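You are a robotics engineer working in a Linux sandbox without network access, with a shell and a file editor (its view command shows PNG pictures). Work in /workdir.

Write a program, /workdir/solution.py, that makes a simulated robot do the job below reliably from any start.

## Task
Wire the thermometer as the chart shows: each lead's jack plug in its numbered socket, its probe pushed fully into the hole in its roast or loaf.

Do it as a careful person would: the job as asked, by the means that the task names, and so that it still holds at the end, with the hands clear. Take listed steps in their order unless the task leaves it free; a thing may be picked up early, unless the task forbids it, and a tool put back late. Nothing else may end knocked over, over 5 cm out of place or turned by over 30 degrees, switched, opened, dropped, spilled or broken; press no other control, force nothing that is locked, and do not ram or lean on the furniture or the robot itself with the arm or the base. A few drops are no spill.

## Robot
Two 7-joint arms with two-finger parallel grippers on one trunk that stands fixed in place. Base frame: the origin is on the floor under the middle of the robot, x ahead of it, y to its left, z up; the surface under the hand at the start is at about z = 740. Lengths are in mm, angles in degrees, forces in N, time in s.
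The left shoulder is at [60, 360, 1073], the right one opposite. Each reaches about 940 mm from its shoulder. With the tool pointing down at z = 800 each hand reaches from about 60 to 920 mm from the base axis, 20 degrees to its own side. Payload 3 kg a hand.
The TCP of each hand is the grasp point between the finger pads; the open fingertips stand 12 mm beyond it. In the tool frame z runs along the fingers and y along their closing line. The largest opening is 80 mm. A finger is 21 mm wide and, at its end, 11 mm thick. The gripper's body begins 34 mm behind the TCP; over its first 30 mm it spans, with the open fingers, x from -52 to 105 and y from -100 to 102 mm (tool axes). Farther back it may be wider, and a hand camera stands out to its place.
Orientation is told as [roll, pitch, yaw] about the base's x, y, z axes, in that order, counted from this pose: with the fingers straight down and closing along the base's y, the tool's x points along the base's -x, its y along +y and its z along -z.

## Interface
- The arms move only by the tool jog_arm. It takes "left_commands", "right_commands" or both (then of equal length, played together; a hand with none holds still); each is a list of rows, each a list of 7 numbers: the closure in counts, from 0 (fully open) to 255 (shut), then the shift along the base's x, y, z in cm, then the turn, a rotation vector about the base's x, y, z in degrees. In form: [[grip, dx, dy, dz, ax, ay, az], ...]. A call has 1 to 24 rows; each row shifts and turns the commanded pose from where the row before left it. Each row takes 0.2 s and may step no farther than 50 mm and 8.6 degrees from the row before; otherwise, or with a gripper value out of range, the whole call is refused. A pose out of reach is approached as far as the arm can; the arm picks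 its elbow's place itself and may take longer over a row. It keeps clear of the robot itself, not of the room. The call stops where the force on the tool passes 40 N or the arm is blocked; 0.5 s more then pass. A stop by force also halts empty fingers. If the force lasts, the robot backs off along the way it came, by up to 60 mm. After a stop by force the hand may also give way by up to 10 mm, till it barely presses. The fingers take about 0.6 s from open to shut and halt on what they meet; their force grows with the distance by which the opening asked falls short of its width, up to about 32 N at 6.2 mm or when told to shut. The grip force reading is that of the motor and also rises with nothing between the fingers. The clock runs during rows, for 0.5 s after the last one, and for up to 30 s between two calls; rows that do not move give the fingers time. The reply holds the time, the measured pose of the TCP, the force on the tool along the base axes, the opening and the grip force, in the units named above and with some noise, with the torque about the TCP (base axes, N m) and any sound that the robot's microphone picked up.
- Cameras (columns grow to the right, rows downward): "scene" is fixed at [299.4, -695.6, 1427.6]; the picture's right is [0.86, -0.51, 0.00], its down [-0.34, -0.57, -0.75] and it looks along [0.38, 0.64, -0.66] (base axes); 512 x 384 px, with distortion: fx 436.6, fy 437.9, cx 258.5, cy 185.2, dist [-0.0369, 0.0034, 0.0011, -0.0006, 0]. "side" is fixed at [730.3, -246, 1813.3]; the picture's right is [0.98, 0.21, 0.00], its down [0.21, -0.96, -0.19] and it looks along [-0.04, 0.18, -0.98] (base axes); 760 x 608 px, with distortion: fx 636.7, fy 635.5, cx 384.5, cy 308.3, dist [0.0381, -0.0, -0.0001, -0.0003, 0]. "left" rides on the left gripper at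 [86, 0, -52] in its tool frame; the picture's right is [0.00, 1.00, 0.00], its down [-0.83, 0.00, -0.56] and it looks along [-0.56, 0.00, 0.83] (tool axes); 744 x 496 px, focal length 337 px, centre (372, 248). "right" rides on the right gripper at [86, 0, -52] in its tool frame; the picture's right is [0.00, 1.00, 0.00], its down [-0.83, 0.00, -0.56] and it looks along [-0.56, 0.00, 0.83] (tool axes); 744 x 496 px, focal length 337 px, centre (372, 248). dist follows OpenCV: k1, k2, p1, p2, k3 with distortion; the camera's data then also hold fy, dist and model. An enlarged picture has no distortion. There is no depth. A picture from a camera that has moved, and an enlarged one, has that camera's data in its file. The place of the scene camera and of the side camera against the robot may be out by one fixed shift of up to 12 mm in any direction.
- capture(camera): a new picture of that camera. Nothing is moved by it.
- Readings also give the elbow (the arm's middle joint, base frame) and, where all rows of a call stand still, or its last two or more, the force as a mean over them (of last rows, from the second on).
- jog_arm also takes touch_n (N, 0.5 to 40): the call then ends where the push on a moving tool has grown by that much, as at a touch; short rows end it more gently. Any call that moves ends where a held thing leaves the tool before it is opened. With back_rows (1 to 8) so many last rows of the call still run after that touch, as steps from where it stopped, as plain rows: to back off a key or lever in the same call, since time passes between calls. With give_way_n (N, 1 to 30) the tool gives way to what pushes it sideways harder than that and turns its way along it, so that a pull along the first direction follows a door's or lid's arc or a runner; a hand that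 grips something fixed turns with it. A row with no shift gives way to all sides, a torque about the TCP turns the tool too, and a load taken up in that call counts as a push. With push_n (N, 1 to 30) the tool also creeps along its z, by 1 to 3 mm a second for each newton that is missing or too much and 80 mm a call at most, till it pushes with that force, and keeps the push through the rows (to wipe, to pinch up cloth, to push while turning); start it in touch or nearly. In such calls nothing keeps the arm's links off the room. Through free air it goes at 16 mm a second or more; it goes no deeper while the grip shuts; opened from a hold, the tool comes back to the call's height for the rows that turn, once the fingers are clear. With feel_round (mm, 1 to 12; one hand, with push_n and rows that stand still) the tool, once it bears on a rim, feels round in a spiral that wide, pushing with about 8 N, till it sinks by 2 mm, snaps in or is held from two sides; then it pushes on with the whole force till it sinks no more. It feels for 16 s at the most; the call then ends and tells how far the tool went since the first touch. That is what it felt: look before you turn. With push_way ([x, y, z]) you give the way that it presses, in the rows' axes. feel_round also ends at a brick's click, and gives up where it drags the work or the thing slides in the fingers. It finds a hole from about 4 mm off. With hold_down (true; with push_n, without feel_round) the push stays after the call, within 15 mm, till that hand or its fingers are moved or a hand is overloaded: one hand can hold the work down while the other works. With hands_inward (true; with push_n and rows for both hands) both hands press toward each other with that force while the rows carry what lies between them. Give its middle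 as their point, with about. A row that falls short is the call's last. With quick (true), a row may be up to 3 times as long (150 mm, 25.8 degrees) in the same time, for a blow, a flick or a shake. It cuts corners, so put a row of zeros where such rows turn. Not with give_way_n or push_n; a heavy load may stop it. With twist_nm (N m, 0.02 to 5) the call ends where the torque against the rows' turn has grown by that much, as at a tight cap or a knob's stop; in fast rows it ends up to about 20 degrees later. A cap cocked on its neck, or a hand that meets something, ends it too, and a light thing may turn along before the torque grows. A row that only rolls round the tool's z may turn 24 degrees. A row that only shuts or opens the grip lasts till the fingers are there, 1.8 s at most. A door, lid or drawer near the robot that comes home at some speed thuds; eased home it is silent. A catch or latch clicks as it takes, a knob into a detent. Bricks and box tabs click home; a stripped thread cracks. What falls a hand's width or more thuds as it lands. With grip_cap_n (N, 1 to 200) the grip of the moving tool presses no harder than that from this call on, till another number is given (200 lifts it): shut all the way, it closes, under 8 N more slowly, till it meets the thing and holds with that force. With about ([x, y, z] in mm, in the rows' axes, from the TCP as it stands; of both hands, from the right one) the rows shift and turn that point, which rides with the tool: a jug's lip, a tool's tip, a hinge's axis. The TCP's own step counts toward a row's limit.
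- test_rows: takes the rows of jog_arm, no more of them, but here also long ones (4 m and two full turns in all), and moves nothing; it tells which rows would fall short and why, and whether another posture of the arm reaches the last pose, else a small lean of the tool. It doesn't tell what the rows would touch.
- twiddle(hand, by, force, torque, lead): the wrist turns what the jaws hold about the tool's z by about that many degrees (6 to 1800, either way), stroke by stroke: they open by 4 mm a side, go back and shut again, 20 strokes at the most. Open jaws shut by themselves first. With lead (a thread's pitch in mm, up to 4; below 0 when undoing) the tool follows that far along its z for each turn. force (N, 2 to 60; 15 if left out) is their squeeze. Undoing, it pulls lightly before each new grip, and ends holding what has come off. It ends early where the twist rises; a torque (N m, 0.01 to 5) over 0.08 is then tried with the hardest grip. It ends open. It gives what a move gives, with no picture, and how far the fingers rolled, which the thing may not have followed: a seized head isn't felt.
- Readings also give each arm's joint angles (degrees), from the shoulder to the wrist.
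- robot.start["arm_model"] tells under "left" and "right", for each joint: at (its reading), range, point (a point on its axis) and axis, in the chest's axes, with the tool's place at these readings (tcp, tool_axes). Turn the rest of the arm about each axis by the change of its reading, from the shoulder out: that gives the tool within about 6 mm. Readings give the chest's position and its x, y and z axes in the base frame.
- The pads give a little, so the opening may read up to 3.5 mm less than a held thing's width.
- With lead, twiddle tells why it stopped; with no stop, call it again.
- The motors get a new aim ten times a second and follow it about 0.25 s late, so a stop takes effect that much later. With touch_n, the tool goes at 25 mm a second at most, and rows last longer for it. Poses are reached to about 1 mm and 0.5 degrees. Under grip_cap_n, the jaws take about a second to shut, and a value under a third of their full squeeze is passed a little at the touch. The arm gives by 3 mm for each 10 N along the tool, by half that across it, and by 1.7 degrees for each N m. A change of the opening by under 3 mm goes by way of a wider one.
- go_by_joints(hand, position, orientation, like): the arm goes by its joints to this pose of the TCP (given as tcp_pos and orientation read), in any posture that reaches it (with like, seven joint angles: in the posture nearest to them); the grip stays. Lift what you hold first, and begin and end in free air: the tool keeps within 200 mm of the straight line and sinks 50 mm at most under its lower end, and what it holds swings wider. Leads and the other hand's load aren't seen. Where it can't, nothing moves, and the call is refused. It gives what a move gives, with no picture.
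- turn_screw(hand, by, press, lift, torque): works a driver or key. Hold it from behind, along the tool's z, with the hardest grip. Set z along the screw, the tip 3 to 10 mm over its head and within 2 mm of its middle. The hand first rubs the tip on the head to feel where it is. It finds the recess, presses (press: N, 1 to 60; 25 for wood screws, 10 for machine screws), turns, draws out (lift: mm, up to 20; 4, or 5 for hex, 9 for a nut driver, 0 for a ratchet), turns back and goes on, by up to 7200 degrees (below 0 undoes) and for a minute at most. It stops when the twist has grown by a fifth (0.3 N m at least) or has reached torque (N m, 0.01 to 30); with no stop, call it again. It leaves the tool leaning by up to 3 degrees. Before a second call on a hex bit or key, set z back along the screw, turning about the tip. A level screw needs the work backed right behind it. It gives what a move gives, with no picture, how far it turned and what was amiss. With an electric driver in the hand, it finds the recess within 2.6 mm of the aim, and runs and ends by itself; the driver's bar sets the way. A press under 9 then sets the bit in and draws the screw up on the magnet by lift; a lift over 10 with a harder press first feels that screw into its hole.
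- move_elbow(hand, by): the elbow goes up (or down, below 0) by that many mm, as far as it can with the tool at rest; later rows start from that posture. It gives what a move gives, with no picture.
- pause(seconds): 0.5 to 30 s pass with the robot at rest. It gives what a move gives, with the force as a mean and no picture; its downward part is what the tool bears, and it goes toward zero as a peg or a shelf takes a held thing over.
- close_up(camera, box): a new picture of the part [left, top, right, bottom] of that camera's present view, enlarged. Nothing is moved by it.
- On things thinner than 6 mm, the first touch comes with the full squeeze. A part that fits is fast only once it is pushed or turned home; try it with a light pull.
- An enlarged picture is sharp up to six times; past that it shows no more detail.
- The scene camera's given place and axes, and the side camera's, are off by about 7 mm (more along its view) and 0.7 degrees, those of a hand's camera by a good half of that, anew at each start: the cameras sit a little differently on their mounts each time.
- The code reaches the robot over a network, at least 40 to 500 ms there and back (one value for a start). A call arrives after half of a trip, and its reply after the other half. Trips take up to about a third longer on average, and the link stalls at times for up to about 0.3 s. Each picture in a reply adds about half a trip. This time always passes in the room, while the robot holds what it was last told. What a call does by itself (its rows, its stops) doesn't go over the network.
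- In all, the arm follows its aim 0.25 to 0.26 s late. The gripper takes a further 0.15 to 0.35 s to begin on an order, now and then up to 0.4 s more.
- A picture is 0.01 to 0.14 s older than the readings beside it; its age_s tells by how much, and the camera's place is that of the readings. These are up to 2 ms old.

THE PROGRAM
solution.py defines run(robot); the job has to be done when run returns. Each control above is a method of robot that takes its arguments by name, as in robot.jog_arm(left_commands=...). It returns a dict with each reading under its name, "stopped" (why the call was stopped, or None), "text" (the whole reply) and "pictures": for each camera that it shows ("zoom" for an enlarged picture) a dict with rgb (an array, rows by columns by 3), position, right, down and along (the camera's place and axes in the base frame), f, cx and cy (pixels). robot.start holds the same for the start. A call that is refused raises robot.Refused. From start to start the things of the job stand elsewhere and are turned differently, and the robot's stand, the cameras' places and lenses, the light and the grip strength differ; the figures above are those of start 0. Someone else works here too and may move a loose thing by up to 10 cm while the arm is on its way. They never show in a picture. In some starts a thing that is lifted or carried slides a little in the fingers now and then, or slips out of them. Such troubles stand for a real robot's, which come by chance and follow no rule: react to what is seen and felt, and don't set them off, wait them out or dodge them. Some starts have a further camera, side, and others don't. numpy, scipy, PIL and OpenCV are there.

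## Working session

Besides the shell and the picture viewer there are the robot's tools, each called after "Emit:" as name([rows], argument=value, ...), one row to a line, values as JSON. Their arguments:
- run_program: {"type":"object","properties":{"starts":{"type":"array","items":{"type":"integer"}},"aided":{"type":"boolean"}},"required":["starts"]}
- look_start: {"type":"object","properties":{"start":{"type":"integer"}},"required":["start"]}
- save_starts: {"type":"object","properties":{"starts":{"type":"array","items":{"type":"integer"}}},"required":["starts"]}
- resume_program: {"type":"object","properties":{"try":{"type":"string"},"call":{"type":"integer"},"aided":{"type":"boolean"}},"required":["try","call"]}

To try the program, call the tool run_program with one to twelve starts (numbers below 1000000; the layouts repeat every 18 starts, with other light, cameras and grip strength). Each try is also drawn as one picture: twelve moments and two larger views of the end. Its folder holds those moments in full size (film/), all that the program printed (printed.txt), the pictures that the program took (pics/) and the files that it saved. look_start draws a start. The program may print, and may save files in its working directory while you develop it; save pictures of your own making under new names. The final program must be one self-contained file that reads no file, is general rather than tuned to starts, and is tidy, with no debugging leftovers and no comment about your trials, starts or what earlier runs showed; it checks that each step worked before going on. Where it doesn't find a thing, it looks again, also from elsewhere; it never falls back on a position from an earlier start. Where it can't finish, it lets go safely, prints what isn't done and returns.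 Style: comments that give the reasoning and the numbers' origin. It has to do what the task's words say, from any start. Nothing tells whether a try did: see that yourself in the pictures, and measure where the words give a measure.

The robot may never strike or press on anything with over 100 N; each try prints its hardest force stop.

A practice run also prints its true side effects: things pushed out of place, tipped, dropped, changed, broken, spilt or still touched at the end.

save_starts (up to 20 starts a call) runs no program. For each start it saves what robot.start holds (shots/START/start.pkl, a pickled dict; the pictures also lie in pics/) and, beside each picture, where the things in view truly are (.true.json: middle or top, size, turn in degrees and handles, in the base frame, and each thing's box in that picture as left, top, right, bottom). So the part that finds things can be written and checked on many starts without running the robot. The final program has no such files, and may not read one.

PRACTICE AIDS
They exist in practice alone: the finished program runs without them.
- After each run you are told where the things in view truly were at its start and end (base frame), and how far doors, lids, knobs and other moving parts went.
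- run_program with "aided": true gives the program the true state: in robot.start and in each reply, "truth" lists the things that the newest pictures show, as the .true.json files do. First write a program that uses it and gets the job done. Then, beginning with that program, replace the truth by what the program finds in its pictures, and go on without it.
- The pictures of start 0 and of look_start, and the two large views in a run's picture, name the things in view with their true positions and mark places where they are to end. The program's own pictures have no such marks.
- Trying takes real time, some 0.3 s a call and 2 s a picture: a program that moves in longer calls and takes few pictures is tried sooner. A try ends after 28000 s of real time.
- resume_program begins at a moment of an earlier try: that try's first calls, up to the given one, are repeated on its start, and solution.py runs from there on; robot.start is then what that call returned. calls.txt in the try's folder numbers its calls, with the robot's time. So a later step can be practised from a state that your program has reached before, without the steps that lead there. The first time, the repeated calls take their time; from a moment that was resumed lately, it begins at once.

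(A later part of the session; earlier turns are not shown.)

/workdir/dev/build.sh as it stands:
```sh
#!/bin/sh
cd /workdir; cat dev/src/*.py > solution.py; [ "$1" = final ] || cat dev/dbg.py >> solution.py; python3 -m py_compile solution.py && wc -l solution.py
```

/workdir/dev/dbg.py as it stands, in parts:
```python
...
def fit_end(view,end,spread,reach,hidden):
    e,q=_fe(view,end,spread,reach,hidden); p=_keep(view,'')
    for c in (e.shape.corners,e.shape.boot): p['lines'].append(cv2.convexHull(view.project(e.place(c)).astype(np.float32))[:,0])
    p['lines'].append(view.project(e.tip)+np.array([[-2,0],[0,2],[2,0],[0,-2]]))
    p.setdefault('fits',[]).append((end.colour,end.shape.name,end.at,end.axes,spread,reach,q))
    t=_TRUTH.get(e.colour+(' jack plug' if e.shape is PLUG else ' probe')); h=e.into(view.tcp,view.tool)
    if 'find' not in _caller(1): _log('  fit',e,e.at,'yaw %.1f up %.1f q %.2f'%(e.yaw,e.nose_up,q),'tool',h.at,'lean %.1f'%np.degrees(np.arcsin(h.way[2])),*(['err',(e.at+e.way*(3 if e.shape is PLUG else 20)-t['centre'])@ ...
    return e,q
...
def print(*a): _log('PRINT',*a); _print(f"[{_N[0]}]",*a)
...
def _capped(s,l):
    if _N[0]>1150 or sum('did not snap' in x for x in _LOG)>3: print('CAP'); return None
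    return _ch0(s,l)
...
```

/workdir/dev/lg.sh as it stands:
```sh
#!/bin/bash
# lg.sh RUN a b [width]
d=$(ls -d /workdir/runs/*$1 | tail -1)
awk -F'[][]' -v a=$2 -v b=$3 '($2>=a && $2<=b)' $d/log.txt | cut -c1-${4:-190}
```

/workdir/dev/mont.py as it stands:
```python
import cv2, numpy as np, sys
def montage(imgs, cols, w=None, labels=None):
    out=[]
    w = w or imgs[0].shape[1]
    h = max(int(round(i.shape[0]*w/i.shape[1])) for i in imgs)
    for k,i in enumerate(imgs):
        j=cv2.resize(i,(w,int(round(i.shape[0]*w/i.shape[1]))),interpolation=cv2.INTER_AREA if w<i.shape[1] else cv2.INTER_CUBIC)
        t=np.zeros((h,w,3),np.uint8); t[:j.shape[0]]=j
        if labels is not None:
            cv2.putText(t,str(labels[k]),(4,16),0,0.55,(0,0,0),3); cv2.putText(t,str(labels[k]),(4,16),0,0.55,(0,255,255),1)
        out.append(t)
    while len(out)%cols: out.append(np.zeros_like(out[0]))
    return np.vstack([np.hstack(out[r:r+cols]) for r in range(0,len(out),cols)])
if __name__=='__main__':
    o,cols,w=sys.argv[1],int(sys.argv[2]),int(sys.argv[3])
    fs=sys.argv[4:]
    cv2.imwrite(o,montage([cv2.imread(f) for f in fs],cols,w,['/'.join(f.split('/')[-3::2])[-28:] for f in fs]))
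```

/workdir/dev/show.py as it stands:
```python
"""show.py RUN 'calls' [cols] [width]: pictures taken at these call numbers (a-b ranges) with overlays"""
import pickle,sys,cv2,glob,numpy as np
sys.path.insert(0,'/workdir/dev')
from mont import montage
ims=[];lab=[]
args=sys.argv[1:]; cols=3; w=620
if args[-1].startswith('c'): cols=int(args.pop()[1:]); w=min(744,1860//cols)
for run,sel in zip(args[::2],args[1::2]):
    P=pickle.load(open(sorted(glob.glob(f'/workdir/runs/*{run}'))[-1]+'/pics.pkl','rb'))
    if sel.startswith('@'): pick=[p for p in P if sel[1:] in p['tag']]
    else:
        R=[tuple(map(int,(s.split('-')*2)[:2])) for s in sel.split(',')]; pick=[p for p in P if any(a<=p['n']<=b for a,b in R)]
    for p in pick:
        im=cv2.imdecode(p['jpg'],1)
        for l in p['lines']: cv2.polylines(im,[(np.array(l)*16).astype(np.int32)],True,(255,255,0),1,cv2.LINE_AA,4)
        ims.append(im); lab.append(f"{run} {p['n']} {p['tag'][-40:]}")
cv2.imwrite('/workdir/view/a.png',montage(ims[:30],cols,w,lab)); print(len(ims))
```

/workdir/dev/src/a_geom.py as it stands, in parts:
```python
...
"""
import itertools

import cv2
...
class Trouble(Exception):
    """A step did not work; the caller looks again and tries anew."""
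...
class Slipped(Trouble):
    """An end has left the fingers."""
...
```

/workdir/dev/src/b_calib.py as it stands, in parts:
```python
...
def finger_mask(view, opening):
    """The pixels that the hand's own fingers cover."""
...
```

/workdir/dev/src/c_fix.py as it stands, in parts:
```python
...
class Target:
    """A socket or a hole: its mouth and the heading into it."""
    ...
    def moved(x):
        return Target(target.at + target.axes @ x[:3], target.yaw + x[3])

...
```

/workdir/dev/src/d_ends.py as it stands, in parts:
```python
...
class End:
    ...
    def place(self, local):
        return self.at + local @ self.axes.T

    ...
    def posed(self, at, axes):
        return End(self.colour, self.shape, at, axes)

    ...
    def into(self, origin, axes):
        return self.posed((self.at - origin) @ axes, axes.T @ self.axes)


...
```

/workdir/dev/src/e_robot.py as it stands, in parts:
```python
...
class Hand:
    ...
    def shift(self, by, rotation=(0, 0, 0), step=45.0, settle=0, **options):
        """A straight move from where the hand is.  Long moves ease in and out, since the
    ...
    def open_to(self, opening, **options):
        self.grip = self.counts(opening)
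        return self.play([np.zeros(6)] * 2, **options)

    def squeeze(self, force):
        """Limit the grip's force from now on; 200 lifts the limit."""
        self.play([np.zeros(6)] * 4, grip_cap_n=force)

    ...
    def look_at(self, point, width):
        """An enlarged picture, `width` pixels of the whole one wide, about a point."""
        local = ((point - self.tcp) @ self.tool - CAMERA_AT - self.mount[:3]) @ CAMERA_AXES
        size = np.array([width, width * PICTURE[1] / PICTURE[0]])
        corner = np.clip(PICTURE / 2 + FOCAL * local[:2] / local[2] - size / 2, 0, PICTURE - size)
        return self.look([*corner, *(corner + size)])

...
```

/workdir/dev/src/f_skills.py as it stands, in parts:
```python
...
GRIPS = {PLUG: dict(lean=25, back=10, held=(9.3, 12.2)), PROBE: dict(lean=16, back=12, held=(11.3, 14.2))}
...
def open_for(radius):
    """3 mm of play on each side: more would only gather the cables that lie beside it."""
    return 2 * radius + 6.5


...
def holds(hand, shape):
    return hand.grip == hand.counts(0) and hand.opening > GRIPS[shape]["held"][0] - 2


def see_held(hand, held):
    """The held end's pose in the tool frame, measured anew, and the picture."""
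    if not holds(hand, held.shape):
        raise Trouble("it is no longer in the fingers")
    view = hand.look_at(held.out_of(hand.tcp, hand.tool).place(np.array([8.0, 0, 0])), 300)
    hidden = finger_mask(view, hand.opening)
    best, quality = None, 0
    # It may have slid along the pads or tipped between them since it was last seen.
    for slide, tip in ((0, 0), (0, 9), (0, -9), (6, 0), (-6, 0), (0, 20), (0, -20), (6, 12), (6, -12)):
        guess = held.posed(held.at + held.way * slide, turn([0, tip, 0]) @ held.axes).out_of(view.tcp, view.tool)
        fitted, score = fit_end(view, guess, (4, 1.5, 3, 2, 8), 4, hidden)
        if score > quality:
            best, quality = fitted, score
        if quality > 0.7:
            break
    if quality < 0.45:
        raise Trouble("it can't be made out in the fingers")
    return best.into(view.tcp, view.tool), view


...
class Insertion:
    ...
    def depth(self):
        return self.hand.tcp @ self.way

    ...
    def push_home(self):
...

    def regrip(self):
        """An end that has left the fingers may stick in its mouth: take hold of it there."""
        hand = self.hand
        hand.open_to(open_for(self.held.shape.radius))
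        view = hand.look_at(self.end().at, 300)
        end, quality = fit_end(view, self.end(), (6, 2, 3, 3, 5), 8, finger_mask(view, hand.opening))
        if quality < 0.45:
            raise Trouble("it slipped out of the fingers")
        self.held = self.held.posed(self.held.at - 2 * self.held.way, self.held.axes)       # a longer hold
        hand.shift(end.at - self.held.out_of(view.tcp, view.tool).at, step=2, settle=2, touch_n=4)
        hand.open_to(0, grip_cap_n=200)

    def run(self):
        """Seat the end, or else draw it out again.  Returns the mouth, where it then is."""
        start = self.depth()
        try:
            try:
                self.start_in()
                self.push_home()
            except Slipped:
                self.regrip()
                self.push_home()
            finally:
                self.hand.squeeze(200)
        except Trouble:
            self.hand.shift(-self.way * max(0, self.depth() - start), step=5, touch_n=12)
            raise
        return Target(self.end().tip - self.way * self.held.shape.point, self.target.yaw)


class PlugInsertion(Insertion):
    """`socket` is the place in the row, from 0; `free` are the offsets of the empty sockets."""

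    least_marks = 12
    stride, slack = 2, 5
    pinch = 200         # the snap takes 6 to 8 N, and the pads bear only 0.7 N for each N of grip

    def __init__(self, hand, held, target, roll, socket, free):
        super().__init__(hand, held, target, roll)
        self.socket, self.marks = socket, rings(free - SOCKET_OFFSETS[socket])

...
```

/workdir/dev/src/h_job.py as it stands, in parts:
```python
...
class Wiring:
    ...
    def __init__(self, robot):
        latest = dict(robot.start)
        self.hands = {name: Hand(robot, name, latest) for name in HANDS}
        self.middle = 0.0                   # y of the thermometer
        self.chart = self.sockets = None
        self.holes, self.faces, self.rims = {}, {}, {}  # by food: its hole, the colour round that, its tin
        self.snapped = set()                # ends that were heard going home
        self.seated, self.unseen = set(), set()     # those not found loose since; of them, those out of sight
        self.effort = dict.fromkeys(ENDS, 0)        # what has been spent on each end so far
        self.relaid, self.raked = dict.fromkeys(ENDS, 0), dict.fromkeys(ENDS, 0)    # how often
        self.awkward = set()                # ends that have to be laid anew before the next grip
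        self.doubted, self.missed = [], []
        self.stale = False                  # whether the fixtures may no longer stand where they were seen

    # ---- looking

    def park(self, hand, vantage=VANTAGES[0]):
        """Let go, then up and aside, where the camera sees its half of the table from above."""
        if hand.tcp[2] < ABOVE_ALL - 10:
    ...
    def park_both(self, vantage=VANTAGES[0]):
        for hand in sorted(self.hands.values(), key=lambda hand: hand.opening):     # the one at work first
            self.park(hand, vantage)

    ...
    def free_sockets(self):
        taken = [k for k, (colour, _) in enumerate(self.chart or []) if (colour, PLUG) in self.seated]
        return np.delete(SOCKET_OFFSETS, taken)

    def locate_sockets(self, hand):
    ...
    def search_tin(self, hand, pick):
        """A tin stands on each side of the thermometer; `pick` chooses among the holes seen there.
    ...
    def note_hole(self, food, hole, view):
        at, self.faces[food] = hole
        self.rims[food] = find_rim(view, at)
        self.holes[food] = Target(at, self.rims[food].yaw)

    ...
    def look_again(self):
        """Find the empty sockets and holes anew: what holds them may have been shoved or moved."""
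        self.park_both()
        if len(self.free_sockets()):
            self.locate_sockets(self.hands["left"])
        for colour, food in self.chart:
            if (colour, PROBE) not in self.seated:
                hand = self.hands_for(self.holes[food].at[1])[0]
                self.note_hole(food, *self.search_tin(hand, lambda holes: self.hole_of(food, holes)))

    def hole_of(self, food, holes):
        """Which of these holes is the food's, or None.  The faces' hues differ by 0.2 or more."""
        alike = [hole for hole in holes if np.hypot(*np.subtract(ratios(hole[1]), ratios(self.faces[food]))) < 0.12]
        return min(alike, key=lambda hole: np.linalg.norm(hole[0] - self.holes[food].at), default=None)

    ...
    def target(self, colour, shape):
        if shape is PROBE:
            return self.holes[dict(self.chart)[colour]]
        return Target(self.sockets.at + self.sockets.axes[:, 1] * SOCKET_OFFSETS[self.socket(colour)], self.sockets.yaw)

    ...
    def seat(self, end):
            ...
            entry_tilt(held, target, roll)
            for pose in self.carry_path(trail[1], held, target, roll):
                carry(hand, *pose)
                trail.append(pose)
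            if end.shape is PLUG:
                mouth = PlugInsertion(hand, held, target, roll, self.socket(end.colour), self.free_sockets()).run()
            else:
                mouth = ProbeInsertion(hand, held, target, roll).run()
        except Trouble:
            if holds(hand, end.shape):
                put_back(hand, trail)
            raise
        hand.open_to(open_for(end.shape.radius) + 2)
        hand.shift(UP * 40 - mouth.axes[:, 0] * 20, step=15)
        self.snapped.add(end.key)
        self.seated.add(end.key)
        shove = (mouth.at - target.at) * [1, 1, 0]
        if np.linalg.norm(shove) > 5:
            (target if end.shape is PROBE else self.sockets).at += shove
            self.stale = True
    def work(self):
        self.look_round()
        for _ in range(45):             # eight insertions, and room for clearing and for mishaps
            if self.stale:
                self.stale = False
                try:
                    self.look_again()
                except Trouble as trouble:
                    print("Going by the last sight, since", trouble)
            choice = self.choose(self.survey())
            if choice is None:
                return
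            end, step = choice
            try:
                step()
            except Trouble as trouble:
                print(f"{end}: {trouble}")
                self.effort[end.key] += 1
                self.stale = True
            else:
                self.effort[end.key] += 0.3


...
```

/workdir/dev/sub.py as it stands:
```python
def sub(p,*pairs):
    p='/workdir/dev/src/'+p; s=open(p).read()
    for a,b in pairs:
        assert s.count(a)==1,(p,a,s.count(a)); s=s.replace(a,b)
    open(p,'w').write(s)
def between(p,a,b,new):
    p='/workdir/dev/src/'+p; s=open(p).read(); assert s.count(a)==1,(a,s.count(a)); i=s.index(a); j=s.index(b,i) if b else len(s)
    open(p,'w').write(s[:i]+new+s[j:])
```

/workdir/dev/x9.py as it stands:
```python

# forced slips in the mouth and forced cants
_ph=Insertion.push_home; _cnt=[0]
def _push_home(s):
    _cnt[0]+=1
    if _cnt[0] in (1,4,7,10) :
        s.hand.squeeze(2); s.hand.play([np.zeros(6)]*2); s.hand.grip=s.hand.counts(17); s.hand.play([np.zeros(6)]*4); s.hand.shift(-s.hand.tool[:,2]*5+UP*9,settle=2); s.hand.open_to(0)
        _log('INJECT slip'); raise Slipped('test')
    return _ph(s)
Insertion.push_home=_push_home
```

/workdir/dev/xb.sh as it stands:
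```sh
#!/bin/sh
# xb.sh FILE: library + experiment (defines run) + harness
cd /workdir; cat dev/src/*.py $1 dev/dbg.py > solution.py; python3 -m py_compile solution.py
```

View /workdir/view/a.png

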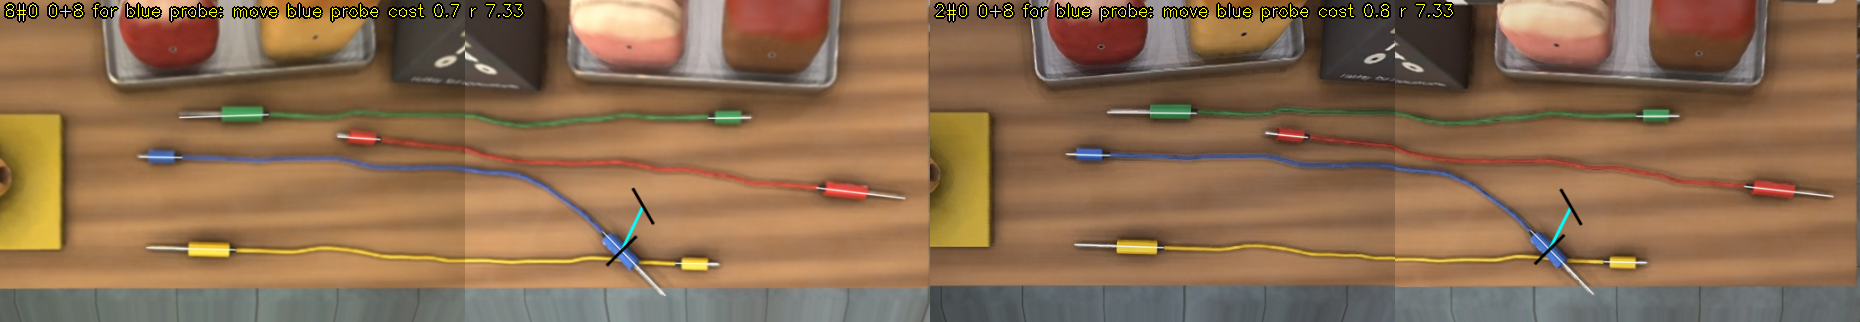

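```bash
cd /workdir && grep "AGAIN\|CHART" runs/043_start89/log.txt | cut -c1-330 | head -12; dev/lg.sh 043_start89 549 563 170; python3 dev/show.py 043_start89 '551-562,600' 
```

```text
[12] CHART [('blue', 'pork roast'), ('yellow', 'bread loaf'), ('green', 'beef roast'), ('red', 'meat loaf')] [array([-5.9, -3.5, 4.5, -0.1, -0 , -0.1]), array([-3 , -4.3, -3.9, -0.1, 0 , -0.1])] {'bread loaf': (array([777.2, 197.4, 784.5]), -1.5), 'beef roast': (array([781.6, 336.8, 784.5]), -1.5), 'pork roast': (array([788.8, -
[336] AGAIN 0 [0 0 0] 0.0 [0 0 0] [0 0 0] [-0.2 0.4 -0.2] [0 0 0]
[403] AGAIN 0 [0 0 0] 0.0 [0 0 0] [0 0 0] [0 0 0] [0 0 0]
[468] AGAIN 0 [0 0 0] 0.0 [0.9 -1.6 0 ] [0.3 0.5 -0.2] [0 0 0] [0 0 0]
[489] AGAIN 0 [0 0 0] 0.0 [0 0 0] [0 0 0] [0 0 0] [0 0 0]
[511] AGAIN 0 [0 0 0] 0.0 [0 0 0] [0 0 0] [0 0 0] [0 0 0]
[533] AGAIN 0 [0 0 0] 0.0 [0 0 0] [0 0 0] [0 0 0] [0 0 0]
[577] AGAIN 0 [0 0 0] 0.0 [8.4 1.7 -0.2] [-0.8 -2.2 0 ] [0 0 0] [0 0 0]
[618] AGAIN 0 [0 0 0] 0.0 [-0.2 1.5 0.2] [-1.5 -1.1 0 ] [0 0 0] [0 0 0]
[643] AGAIN 0 [0 0 0] 0.0 [-0.2 0.1 0 ] [5.1 1.3 0 ] [0 0 0] [0 0 0]
[685] AGAIN 0 [0 0 0] 0.0 [-2.8 -0 0 ] [-4 1.1 0.2] [0 0 0] [0 0 0]
[726] AGAIN 0 [0 0 0] 0.0 [3.7 -2.3 0 ] [1.5 -1.1 0 ] [0 0 0] [0 0 0]
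[549] grasp>close_at l 2 g 188 [0 0 4.5] -> [709.6 198.5 762 ] [0 -16 -1] F [-0.8 0.4 0.7] w 21.1 T [738 197 766] 114
[550] close_at>open_to l 2 g 255 [0 0 0] -> [709.6 198.1 762.1] [0 -16 -1] F [0.2 -0.7 0.3] w 13.1 T [738 197 766] 114
[551] carry l 5 g 255 [0 0 52.9] touch=8 -> [709.6 197.8 813.6] [0 -16 -1] F [-0.6 0.4 0.8] w 12.6 T [739 198 815] 107
[552] fit yellow probe [719.5 198.9 805.4] yaw -2.4 up 22.4 q 0.32 tool [-7.9 0.4 10.1] lean -6.1 err [-1.1 0 -2 ] 107
[552] fit yellow probe [721.9 198.5 806.6] yaw -0.8 up 17.3 q 0.86 tool [-10.6 0.2 9.6] lean -1.0 err [2 0.3 -2.4] 107
[553] carry l 7 g 255 [-92.1 0.3 1.4] touch=8 -> [616 199.8 816.6] [0 -16 -1] F [0 -0.1 -0.7] w 12.6 T [646 199 817] 107
[554] carry l 6 g 255 [1.5 3.5 -1.6] [-19 17 -4] touch=8 -> [618.7 202.2 814.8] [-20 1 -2] F [-0.5 0.1 0.2] w 12.5 T [647 199 806] 91
[555] carry l 5 g 255 [49.1 -0.3 -25 ] touch=8 -> [667.4 203.9 791.1] [-20 1 -2] F [0.9 -0.6 -0.7] w 12.5 T [696 199 783] 91
[556] __init__>force l 4 g 255 [0 0 0] -> [667.4 204 791.2] [-20 1 -2] F [-0.2 -0.2 -0.1] w 12.5 T [696 199 783] 91
[557] fit yellow probe [677.6 200 779.8] yaw -1.1 up 1.2 q 0.82 tool [-10.7 0.2 10.5] lean -2.0 err [1.5 0.6 -2.7] 91
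[557] circ [778.1 195.8 784.5] yaw -1.5 q 0.00 n 0
[558] line_up>sight l 5 g 255 [-3 0.1 -3 ] touch=4 -> [665.6 202 786.7] [-20 1 -2] F [0.2 -0.2 -0.3] w 12.5 T [693 199 779] 91
[559] fit yellow probe [674.4 198.2 776.3] yaw -1.2 up 1.3 q 0.85 tool [-10.7 0.2 10.5] lean -2.2 err [1.4 -1.2 -2.3] 91
[559] circ [778.1 195.8 784.5] yaw -1.5 q 0.00 n 0
[560] line_up>sight l 5 g 255 [-3 0.1 -3 ] touch=4 -> [661.9 203.6 784.4] [-20 1 -2] F [-0.1 -0 -0.3] w 12.5 T [690 199 776] 91
[561] fit yellow probe [672.1 200.1 772.8] yaw -1.2 up 1.4 q 0.86 tool [-10.9 0.2 10.5] lean -2.2 err [2.1 0.7 -2.6] 91
[561] circ [778.1 195.8 784.5] yaw -1.5 q 0.00 n 0
[562] line_up>sight l 5 g 255 [-3 0.1 -3 ] touch=4 -> [660 202 780.8] [-20 1 -2] F [-0.2 0.1 -0.4] w 12.5 T [688 198 772] 91
[563] squeeze l 4 g 255 [0 0 0] grip_=200 -> [660 202 780.8] [-20 1 -2] F [0.2 0.1 0 ] w 12.5 T [688 198 772] 91
5
```

View /workdir/view/a.png

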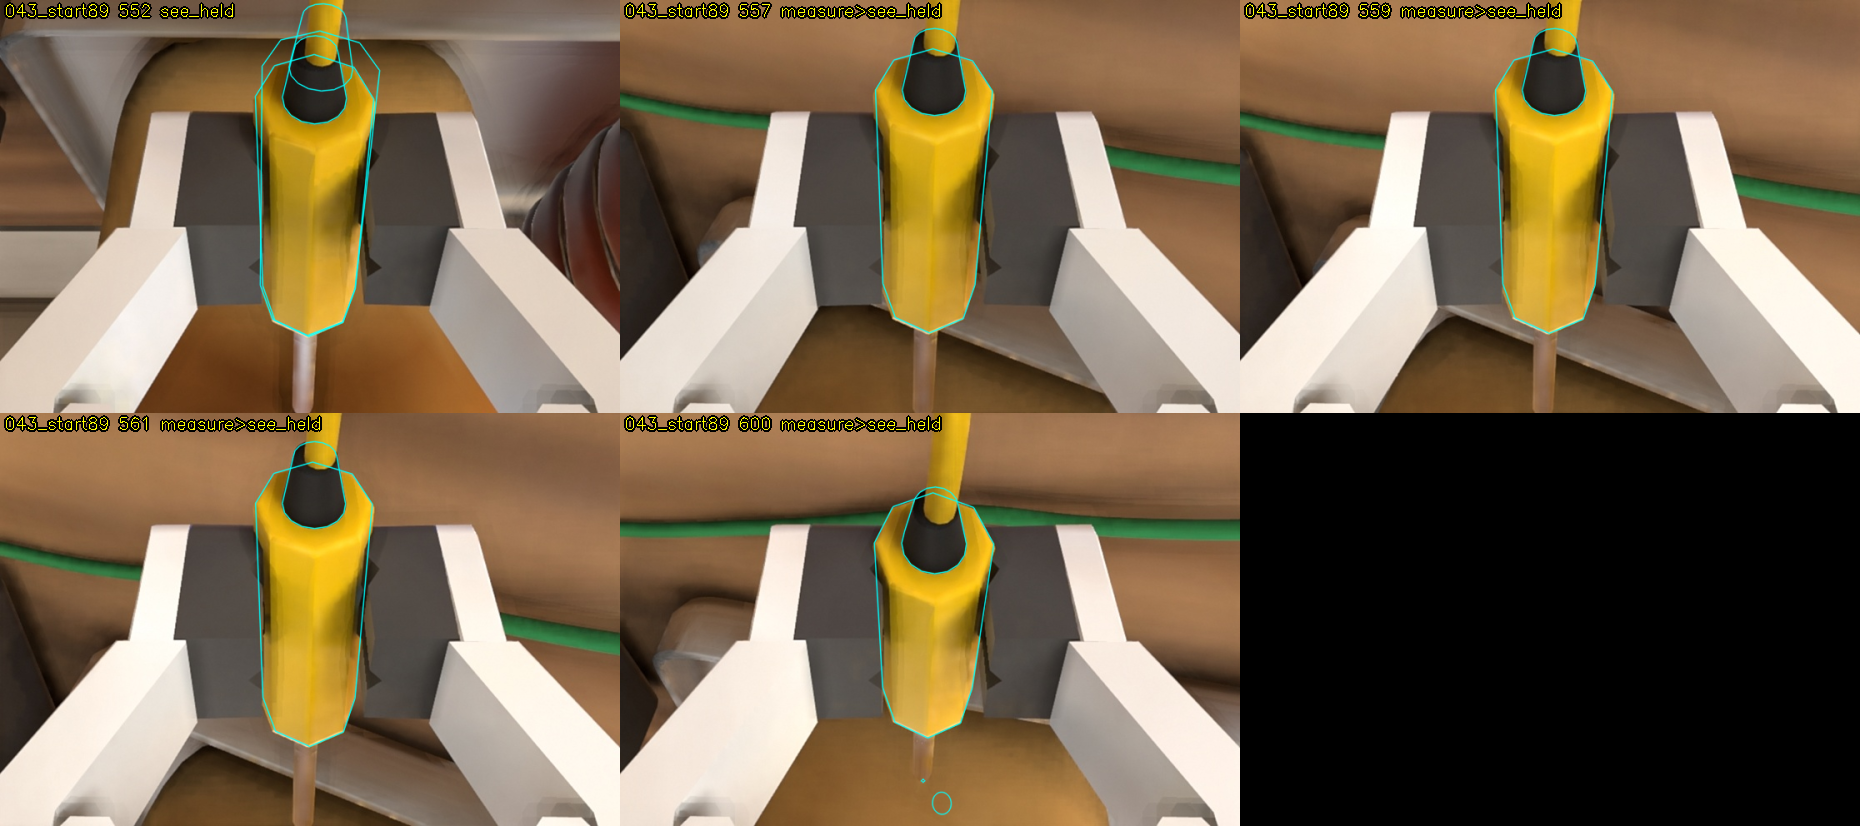

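```bash
cd /workdir && python3 - <<'E'
import sys
sys.path.insert(0,'/workdir/dev'); from sub import *
between('f_skills.py','    def regrip(self):','class PlugInsertion','''    def regrip(self):
        """An end that has left the fingers may stick in its mouth: take hold of it there."""
        hand, shape = self.hand, self.held.shape
        hand.open_to(open_for(shape.radius) + 2)
        guesses = [self.held.posed(self.target.at - self.way * (shape.body / 2 + outside), self.target.axes)
                   for outside in range(shape.point - 3, 0, -5)]
        for _ in range(4):
            view = hand.look_at(guesses[0].at, 330)
            hidden = finger_mask(view, hand.opening)
            end, quality = max((fit_end(view, guess, (3, 1.5, 2, 2, 4), 5, hidden) for guess in guesses),
                               key=lambda fit: fit[1])
            if quality < 0.45:
                raise Trouble("it slipped out of the fingers and fell")
            # Gripped as on the table, but a little deeper between the pads.
            off, guesses = end.place(np.array([-GRIPS[shape]["back"], 0, 7.0])) - view.tcp, [end]
            if np.linalg.norm(off) < 2.5:
                break
            hand.shift(off, step=2, settle=2, touch_n=4)
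        hand.open_to(0)
        self.held = end.into(view.tcp, view.tool)

    def run(self):
        """Seat the end, or else draw it out again.  Returns the mouth, where it then is."""
        start = self.depth()
        try:
            for begin in (self.start_in, self.regrip, self.regrip):
                try:
                    begin()
                    self.push_home()
                    return Target(self.end().tip - self.way * self.held.shape.point, self.target.yaw)
                except Slipped:
                    continue
                finally:
                    self.hand.squeeze(200)
            raise Trouble("it keeps slipping out of the fingers")
        except Trouble:
            self.hand.shift(-self.way * max(0, self.depth() - start), step=5, touch_n=12)
            raise


''')
sub('f_skills.py',('''raise Trouble("it is no longer in the fingers")''','''raise Slipped("it is no longer in the fingers")'''))
sub('a_geom.py',('import itertools\n','import contextlib\nimport itertools\n'))
sub('h_job.py',('''        """Find the empty sockets and holes anew: what holds them may have been shoved or moved."""
        self.park_both()
        if len(self.free_sockets()):
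            self.locate_sockets(self.hands["left"])
''','''        """Find the empty sockets and holes anew: what holds them may have been shoved or moved.
        One that a cable hides keeps its last place, which each insertion checks from close by."""
        self.stale = False
        self.park_both()
        if len(self.free_sockets()):
            with contextlib.suppress(Trouble):
                self.locate_sockets(self.hands["left"])
'''),
('''                self.note_hole(food, *self.search_tin(hand, lambda holes: self.hole_of(food, holes)))
''','''                with contextlib.suppress(Trouble):
                    self.note_hole(food, *self.search_tin(hand, lambda holes: self.hole_of(food, holes)))
'''),
('''                self.stale = False
                try:
                    self.look_again()
                except Trouble as trouble:
                    print("Going by the last sight, since", trouble)
''','''                self.look_again()
'''),
('''        except Trouble:
            if hand''' if False else '''        except Trouble:
            if holds(hand, end.shape):''','''        except Trouble:
            if self.effort[end.key] >= 1:       # taken from the same place it would fail alike
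                self.awkward.add(end.key)
            if holds(hand, end.shape):'''))
E
dev/build.sh; grep -n "def sub\|def between" -A8 dev/sub.py | head -30
```

```text
1983 solution.py
1:def sub(p,*pairs):
2-    p='/workdir/dev/src/'+p; s=open(p).read()
3-    for a,b in pairs:
4-        assert s.count(a)==1,(p,a,s.count(a)); s=s.replace(a,b)
5-    open(p,'w').write(s)
6:def between(p,a,b,new):
7-    p='/workdir/dev/src/'+p; s=open(p).read(); assert s.count(a)==1,(a,s.count(a)); i=s.index(a); j=s.index(b,i) if b else len(s)
8-    open(p,'w').write(s[:i]+new+s[j:])
```

```bash
cd /workdir && sed -i "s/if _N\[0\]>1150 or sum('did not snap' in x for x in _LOG)>3/if _N[0]>900 or sum('PRINT' in x for x in _LOG)>3/" dev/dbg.py && dev/xb.sh dev/x9.py
```

```text
(no output)
```

Emit:
run_program(starts=[88,52,89,84], aided=true)

```text
start 88: the program ran to its end; ended at 1235 s after 593 calls; force stops 0; side effects: none; picture: runs/044_start88/film.png
truly, at the start (base frame, mm): blue probe lead middle [639.0, 97.0, 742.0]; blue jack plug middle [656.0, 366.0, 746.0], turned -180.0 degrees; blue probe middle [537.0, -166.0, 751.0], turned 4.0 degrees; yellow probe lead middle [544.0, 35.0, 742.0]; yellow jack plug middle [536.0, -236.0, 746.0], turned 171.0 degrees; yellow probe middle [554.0, 331.0, 747.0], turned -2.0 degrees; green probe lead middle [701.0, -2.0, 742.0]; green jack plug middle [700.0, -273.0, 746.0], turned -179.0 degrees; green probe middle [703.0, 294.0, 747.0], turned -1.0 degrees; red probe lead middle [648.0, -125.0, 742.0]; red jack plug middle [678.0, 144.0, 746.0], turned 176.0 degrees; red probe middle [616.0, -419.0, 747.0], turned -7.0 degrees; pork roast middle [836.0, -176.0, 782.0], turned -93.0 degrees;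 meat loaf middle [830.0, -316.0, 780.0], turned -93.0 degrees; roasting tin middle [834.0, -246.0, 749.0], turned -93.0 degrees; grey thermometer middle [783.0, 20.0, 804.0], turned -94.0 degrees
truly, at the end (base frame, mm): blue probe lead middle [596.0, -37.0, 759.0]; blue jack plug middle [725.0, 81.0, 788.0], turned -92.0 degrees; blue probe middle [752.0, -172.0, 785.0], turned 170.0 degrees; yellow probe lead middle [603.0, 86.0, 760.0]; yellow jack plug middle [723.0, 43.0, 788.0], turned -97.0 degrees; yellow probe middle [763.0, 203.0, 785.0], turned -84.0 degrees; green probe lead middle [634.0, 137.0, 758.0]; green jack plug middle [722.0, 5.0, 788.0], turned -95.0 degrees; green probe middle [750.0, 345.0, 785.0], turned -85.0 degrees; red probe lead middle [615.0, -146.0, 759.0]; red jack plug middle [719.0, -33.0, 788.0], turned 86.0 degrees; red probe middle [744.0, -311.0, 785.0], turned -93.0 degrees; beef roast middle [832.0, 352.0, 786.0], turned -85.0 degrees; meat loaf middle [831.0, -316.0, 780.0], turned -93.0 degrees; pork roast middle [837.0, -176.0, 782.0], turned -93.0 degrees; bread loaf middle [852.0, 212.0, 794.0], turned -84.0 degrees
[593] All four leads are wired.
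16:m-br 36:s-yl 99:r-bl 112:r-gl 125:s-gl 179:r-rl 191:r-rl 204:s-rl 270:s-bl 336:s-br 410:s-rr 461:r-gr 474:s-yr 540:s-gr

start 52: the program ran to its end; ended at 1144 s after 616 calls; force stops 0; side effects: none; picture: runs/044_start52/film.png
truly, at the start (base frame, mm): blue probe lead middle [639.0, 97.0, 742.0]; blue jack plug middle [656.0, 366.0, 746.0], turned -180.0 degrees; blue probe middle [537.0, -166.0, 751.0], turned 4.0 degrees; yellow probe lead middle [544.0, 35.0, 742.0]; yellow jack plug middle [536.0, -236.0, 746.0], turned 171.0 degrees; yellow probe middle [554.0, 331.0, 747.0], turned -2.0 degrees; green probe lead middle [701.0, -2.0, 742.0]; green jack plug middle [700.0, -273.0, 746.0], turned -179.0 degrees; green probe middle [703.0, 294.0, 747.0], turned -1.0 degrees; red probe lead middle [648.0, -125.0, 742.0]; red jack plug middle [678.0, 145.0, 746.0], turned 176.0 degrees; red probe middle [616.0, -419.0, 747.0], turned -7.0 degrees; meat loaf middle [831.0, -316.0, 780.0], turned -93.0 degrees; pork roast middle [836.0, -176.0, 782.0], turned -93.0 degrees; roasting tin middle [835.0, -246.0, 749.0], turned -93.0 degrees; grey thermometer middle [783.0, 21.0, 804.0], turned -94.0 degrees
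truly, at the end (base frame, mm): blue probe lead middle [628.0, -1.0, 760.0]; blue jack plug middle [727.0, 81.0, 788.0], turned 109.0 degrees; blue probe middle [752.0, -170.0, 785.0], turned 86.0 degrees; yellow probe lead middle [608.0, 85.0, 757.0]; yellow jack plug middle [724.0, 43.0, 788.0], turned -125.0 degrees; yellow probe middle [764.0, 206.0, 785.0], turned -85.0 degrees; green probe lead middle [651.0, 135.0, 764.0]; green jack plug middle [722.0, 5.0, 788.0], turned -93.0 degrees; green probe middle [750.0, 346.0, 785.0], turned 94.0 degrees; red probe lead middle [611.0, -144.0, 756.0]; red jack plug middle [719.0, -33.0, 788.0], turned -76.0 degrees; red probe middle [746.0, -311.0, 785.0], turned 143.0 degrees; beef roast middle [832.0, 353.0, 786.0], turned -86.0 degrees; meat loaf middle [833.0, -316.0, 780.0], turned -93.0 degrees; pork roast middle [837.0, -175.0, 782.0], turned -93.0 degrees; bread loaf middle [853.0, 214.0, 794.0], turned -85.0 degrees
[197] red plug: the hand met something on its way down
[616] All four leads are wired.
16:m-br 36:s-yl 97:r-bl 110:r-gl 123:r-rl 136:s-gl 193:s-rl 214:m-rl 234:s-bl 298:s-rl 349:s-br 408:r-gr 421:s-yr 472:r-rr 485:s-rr 545:m-gr 565:s-gr

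start 89: the program ran to its end; ended at 1248 s after 581 calls; force stops 0; side effects: none; picture: runs/044_start89/film.png
truly, at the start (base frame, mm): blue probe lead middle [649.0, 70.0, 742.0]; blue jack plug middle [655.0, 341.0, 746.0], turned 180.0 degrees; blue probe middle [663.0, -225.0, 747.0], turned 8.0 degrees; yellow probe lead middle [550.0, 20.0, 743.0]; yellow jack plug middle [544.0, -251.0, 746.0], turned 180.0 degrees; yellow probe middle [544.0, 316.0, 747.0], turned -1.0 degrees; green probe lead middle [710.0, 69.0, 742.0]; green jack plug middle [725.0, -202.0, 746.0], turned -175.0 degrees; green probe middle [695.0, 364.0, 747.0], turned 2.0 degrees; red probe lead middle [600.0, -70.0, 742.0]; red jack plug middle [539.0, 194.0, 746.0], turned -167.0 degrees; red probe middle [666.0, -359.0, 747.0], turned 12.0 degrees; bread loaf middle [867.0, 193.0, 794.0], turned -92.0 degrees; grey thermometer middle [797.0, 13.0, 804.0], turned -90.0 degrees; beef roast middle [864.0, 334.0, 786.0], turned -92.0 degrees; roasting tin middle [867.0, 263.0, 749.0], turned -92.0 degrees
truly, at the end (base frame, mm): blue probe lead middle [620.0, -45.0, 758.0]; blue jack plug middle [734.0, 70.0, 788.0], turned -76.0 degrees; blue probe middle [787.0, -173.0, 785.0], turned -89.0 degrees; yellow probe lead middle [615.0, 128.0, 766.0]; yellow jack plug middle [735.0, 32.0, 788.0], turned -92.0 degrees; yellow probe middle [782.0, 196.0, 785.0], turned -92.0 degrees; green probe lead middle [640.0, 158.0, 759.0]; green jack plug middle [736.0, -6.0, 788.0], turned -175.0 degrees; green probe middle [783.0, 336.0, 785.0], turned -90.0 degrees; red probe lead middle [627.0, -171.0, 759.0]; red jack plug middle [735.0, -44.0, 788.0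], turned -89.0 degrees; red probe middle [791.0, -313.0, 785.0], turned 100.0 degrees; beef roast middle [865.0, 334.0, 786.0], turned -92.0 degrees; bread loaf middle [873.0, 193.0, 794.0], turned -92.0 degrees; meat loaf middle [878.0, -310.0, 780.0], turned -88.0 degrees; pork roast middle [872.0, -170.0, 782.0], turned -88.0 degrees
[266] red plug: it can't be made out in the fingers
[581] All four leads are wired.
16:s-bl 85:s-yl 139:m-br 158:r-gl 171:s-gl 240:s-rl 284:s-rl 341:s-yr 409:s-br 460:s-rr 516:r-gr 529:s-gr

start 84: the program ran to its end; ended at 1191 s after 588 calls; force stops 0; side effects: none; picture: runs/044_start84/film.png
truly, at the start (base frame, mm): blue probe lead middle [648.0, -19.0, 742.0]; blue jack plug middle [658.0, 251.0, 746.0], turned 180.0 degrees; blue probe middle [638.0, -315.0, 747.0], turned -3.0 degrees; yellow probe lead middle [543.0, -126.0, 742.0]; yellow jack plug middle [548.0, -397.0, 746.0], turned -177.0 degrees; yellow probe middle [538.0, 170.0, 747.0], turned 0.0 degrees; green probe lead middle [682.0, -189.0, 742.0]; green jack plug middle [695.0, -460.0, 746.0], turned -176.0 degrees; green probe middle [670.0, 107.0, 747.0], turned 2.0 degrees; red probe lead middle [598.0, -159.0, 742.0]; red jack plug middle [601.0, 112.0, 746.0], turned -179.0 degrees; red probe middle [595.0, -455.0, 747.0], turned -1.0 degrees; beef roast middle [839.0, 227.0, 786.0], turned -90.0 degrees; bread loaf middle [847.0, 87.0, 794.0], turned -90.0 degrees; small trussed chicken middle [628.0, 474.0, 785.0], turned -90.0 degrees; roasting tin middle [844.0, 157.0, 749.0], turned -90.0 degrees
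truly, at the end (base frame, mm): blue probe lead middle [651.0, -106.0, 763.0]; blue jack plug middle [751.0, -33.0, 788.0], turned -89.0 degrees; blue probe middle [791.0, -274.0, 785.0], turned -91.0 degrees; yellow probe lead middle [614.0, -20.0, 758.0]; yellow jack plug middle [752.0, -71.0, 788.0], turned -151.0 degrees; yellow probe middle [760.0, 86.0, 785.0], turned 81.0 degrees; green probe lead middle [649.0, 30.0, 761.0]; green jack plug middle [751.0, -109.0, 788.0], turned -90.0 degrees; green probe middle [758.0, 227.0, 785.0], turned 90.0 degrees; red probe lead middle [659.0, -237.0, 758.0]; red jack plug middle [752.0, -147.0, 788.0], turned 93.0 degrees; red probe middle [787.0, -414.0, 785.0], turned 89.0 degrees; beef roast middle [840.0, 227.0, 786.0], turned -90.0 degrees; bread loaf middle [850.0, 87.0, 794.0], turned -90.0 degrees; meat loaf middle [875.0, -416.0, 780.0], turned -91.0 degrees; roasting tin middle [845.0, 157.0, 749.0], turned -90.0 degrees
[403] red probe: it slipped out of the fingers
[588] All four leads are wired.
22:s-yl 89:m-yr 108:s-rl 164:r-bl 177:s-bl 252:r-gl 265:s-gl 319:s-br 390:s-rr 417:s-rr 465:s-yr 525:r-gr 538:s-gr
```

```bash
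cd /workdir; grep -c INJECT runs/044_*/log.txt; dev/lg.sh 044_start89 250 266 180 | grep -v circ | tail -32; python3 dev/show.py 044_start89 '252-262' c4
```

```text
runs/044_start52/log.txt:4
runs/044_start84/log.txt:4
runs/044_start88/log.txt:4
runs/044_start89/log.txt:4
[252] close_at>open_to l 2 g 255 [0 0 0] -> [541.3 181.6 760.1] [0 -25 99] F [0.1 0.1 1.9] w 10.6 T [538 197 747] 92
[253] carry l 5 g 255 [0 0 54.9] touch=8 -> [542.5 182.7 814.1] [0 -25 99] F [-0.5 -1 0.3] w 10.5 T [539 197 801] 90
[254] fit red plug [537.8 196.9 799.8] yaw 100.0 up 1.0 q 0.44 tool [-7.9 0.2 19.5] lean 24.2 err [2.1 1.3 -1.2] 90
[254] fit red plug [537.1 198.9 796.7] yaw 102.1 up -9.4 q 0.42 tool [-8.5 0.6 23.1] lean 34.6 err [4.3 1.7 -4.8] 90
[254] fit red plug [537.8 196.9 799.8] yaw 100.0 up 1.0 q 0.45 tool [-7.9 0.2 19.4] lean 24.2 err [2.1 1.4 -1.2] 90
[254] fit red plug [537.8 197 799.8] yaw 100.2 up 0.9 q 0.44 tool [-8 0.2 19.5] lean 24.2 err [2.3 1.4 -1.2] 90
[254] fit red plug [537.8 196.9 799.8] yaw 100.1 up 1.0 q 0.46 tool [-7.8 0.2 19.4] lean 24.2 err [2.1 1.3 -1.2] 90
[254] fit red plug [537.8 198.2 797.1] yaw 99.6 up -8.6 q 0.38 tool [-7.9 -0 22.4] lean 33.7 err [3.4 1.1 -4.4] 90
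[254] fit red plug [538.2 196 801 ] yaw 99.3 up 5.2 q 0.32 tool [-7.5 -0 17.9] lean 20.0 err [1.2 1.1 0.3] 90
[254] fit red plug [537.8 197.2 799.7] yaw 100.1 up 1.0 q 0.46 tool [-8.1 0.2 19.6] lean 24.2 err [2.4 1.4 -1.2] 90
[254] fit red plug [537.8 197.2 799.7] yaw 100.1 up 1.0 q 0.48 tool [-8.1 0.2 19.6] lean 24.2 err [2.5 1.4 -1.2] 90
[255] carry l 1 g 255 [-1.2 -1.1 0.9] touch=8 -> [539.8 181.9 817 ] [0 -25 99] F [-0.3 0.2 0.1] w 10.5 T [537 197 802] 90
[256] carry l 18 g 255 [78.6 -228.7 -2 ] [6 9 -100] touch=8 -> [618.2 -47.5 815.1] [11 -24 -5] F [0.4 0.4 -0.1] w 10.6 T [636 -46 802] 91
[257] carry l 5 g 255 [55 0.9 -19.2] touch=8 -> [674.4 -48.2 795 ] [11 -23 -5] F [-0.7 -0.5 0.3] w 10.6 T [692 -45 782] 90
[258] __init__>force l 4 g 255 [0 0 0] -> [674.3 -48.2 795.1] [11 -23 -5] F [0.2 -0.1 -0.1] w 10.5 T [692 -45 783] 90
[259] fit red plug [687.1 -45.4 781.4] yaw -1.1 up -0.1 q 0.40 tool [-7.8 -0.1 17.7] lean 23.8 err [-1.9 -0.5 -1.6] 90
[259] fit red plug [687.8 -45.1 780.8] yaw -0.4 up -1.9 q 0.35 tool [-8.2 0 18.6] lean 25.8 err [-1.2 -0.1 -2.3] 90
[259] fit red plug [684.9 -45 784.4] yaw 1.3 up 9.8 q 0.38 tool [-7 0.7 14.2] lean 14.4 err [-4.1 0.2 1.9] 90
[259] fit red plug [688.9 -45.2 781.1] yaw -1.5 up 0.3 q 0.42 tool [-9.3 -0 18.7] lean 23.4 err [-0.1 -0.3 -1.9] 90
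[259] fit red plug [688.6 -44.8 781.4] yaw 0.5 up 1.6 q 0.39 tool [-9.2 0.5 18.4] lean 22.4 err [-0.4 0.3 -1.5] 90
[259] fit red plug [689.5 -44 777.2] yaw 3.5 up -14.6 q 0.25 tool [-8.2 0.5 22.7] lean 38.9 err [0.5 1.2 -6.6] 90
[259] fit red plug [684.9 -45.4 784.4] yaw -0.7 up 10.4 q 0.34 tool [-7 0.3 14 ] lean 13.5 err [-4.2 -0.5 2 ] 90
[259] fit red plug [692.2 -43.9 777.9] yaw 2.5 up -9.2 q 0.29 tool [-10.9 0.8 23.1] lean 33.4 err [3.2 1.1 -5.6] 90
[259] fit red plug [683.7 -45.5 784.7] yaw -0.1 up 10.0 q 0.37 tool [-6 0.3 13.3] lean 14.1 err [-5.4 -0.5 2.2] 90
[260] squeeze l 4 g 255 [0 0 0] grip_=200 -> [674.3 -48.2 795.1] [11 -23 -5] F [0.3 0.3 0.1] w 10.5 T [692 -45 783] 90
[261] l 1 g 255 [0 0 0] touch=12 -> [674.3 -48.3 795.1] [11 -23 -5] F [0.1 0 -0.1] w 10.5 T [692 -45 783] 90
[262] put_back>carry l 1 g 255 [-1.1 1.7 0.8] touch=8 -> [672.6 -44 795.8] [11 -24 -5] F [-0.4 0.1 -0.5] w 10.5 T [691 -43 783] 91
[263] put_back>carry l 5 g 255 [-54.2 -2.8 19.2] touch=8 -> [617.7 -47.2 815.2] [11 -24 -5] F [0.7 -0.8 -0.5] w 10.5 T [636 -45 802] 91
[264] put_back>carry l 18 g 255 [-76.4 228.8 -0.2] [-6 -10 100] touch=8 -> [542 180.1 815.6] [0 -26 99] F [0.2 1 0.3] w 10.5 T [538 198 802] 92
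[265] put_back>carry l 1 g 255 [-0.7 1.5 -0.6] touch=8 -> [541.9 181.6 815.1] [1 -25 99] F [0.5 -0.7 -0.6] w 10.5 T [538 200 802] 92
[266] put_back>set_down l 14 g 255 [0 0 -53] touch=4 -> [542.3 183 761.2] [1 -25 99] F [0.1 0.6 1.1] w 10.5 T [539 200 750] 95
[266] PRINT red plug: it can't be made out in the fingers
2
```

View /workdir/view/a.png

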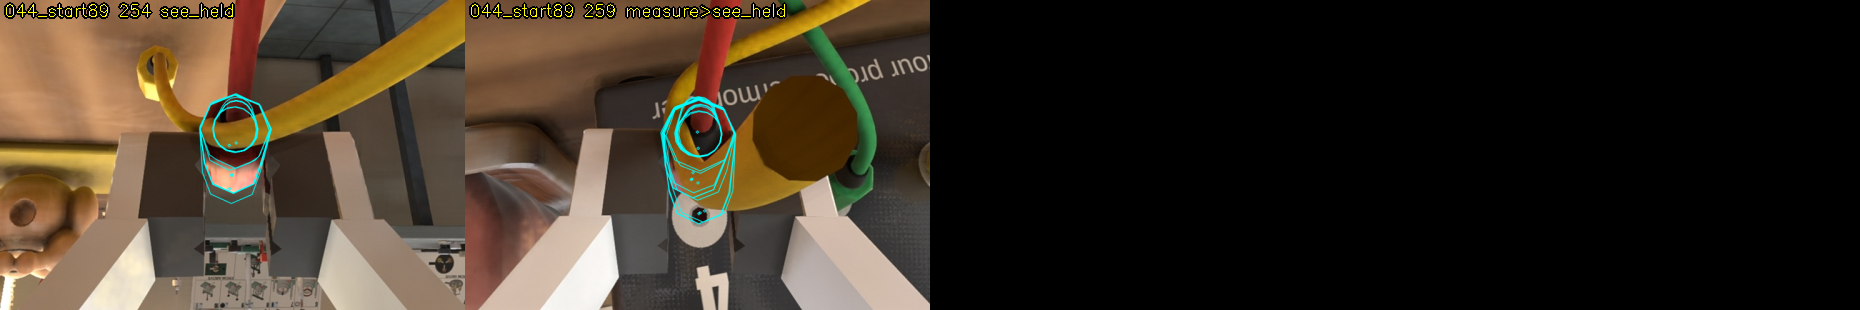

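```bash
cd /workdir && dev/build.sh final && cp solution.py dev/final_v1.py && grep -n "truth\|open(\|pickle\|debug\|start [0-9]" solution.py; awk 'length>120' solution.py | wc -l
```

```text
1880 solution.py
3
```

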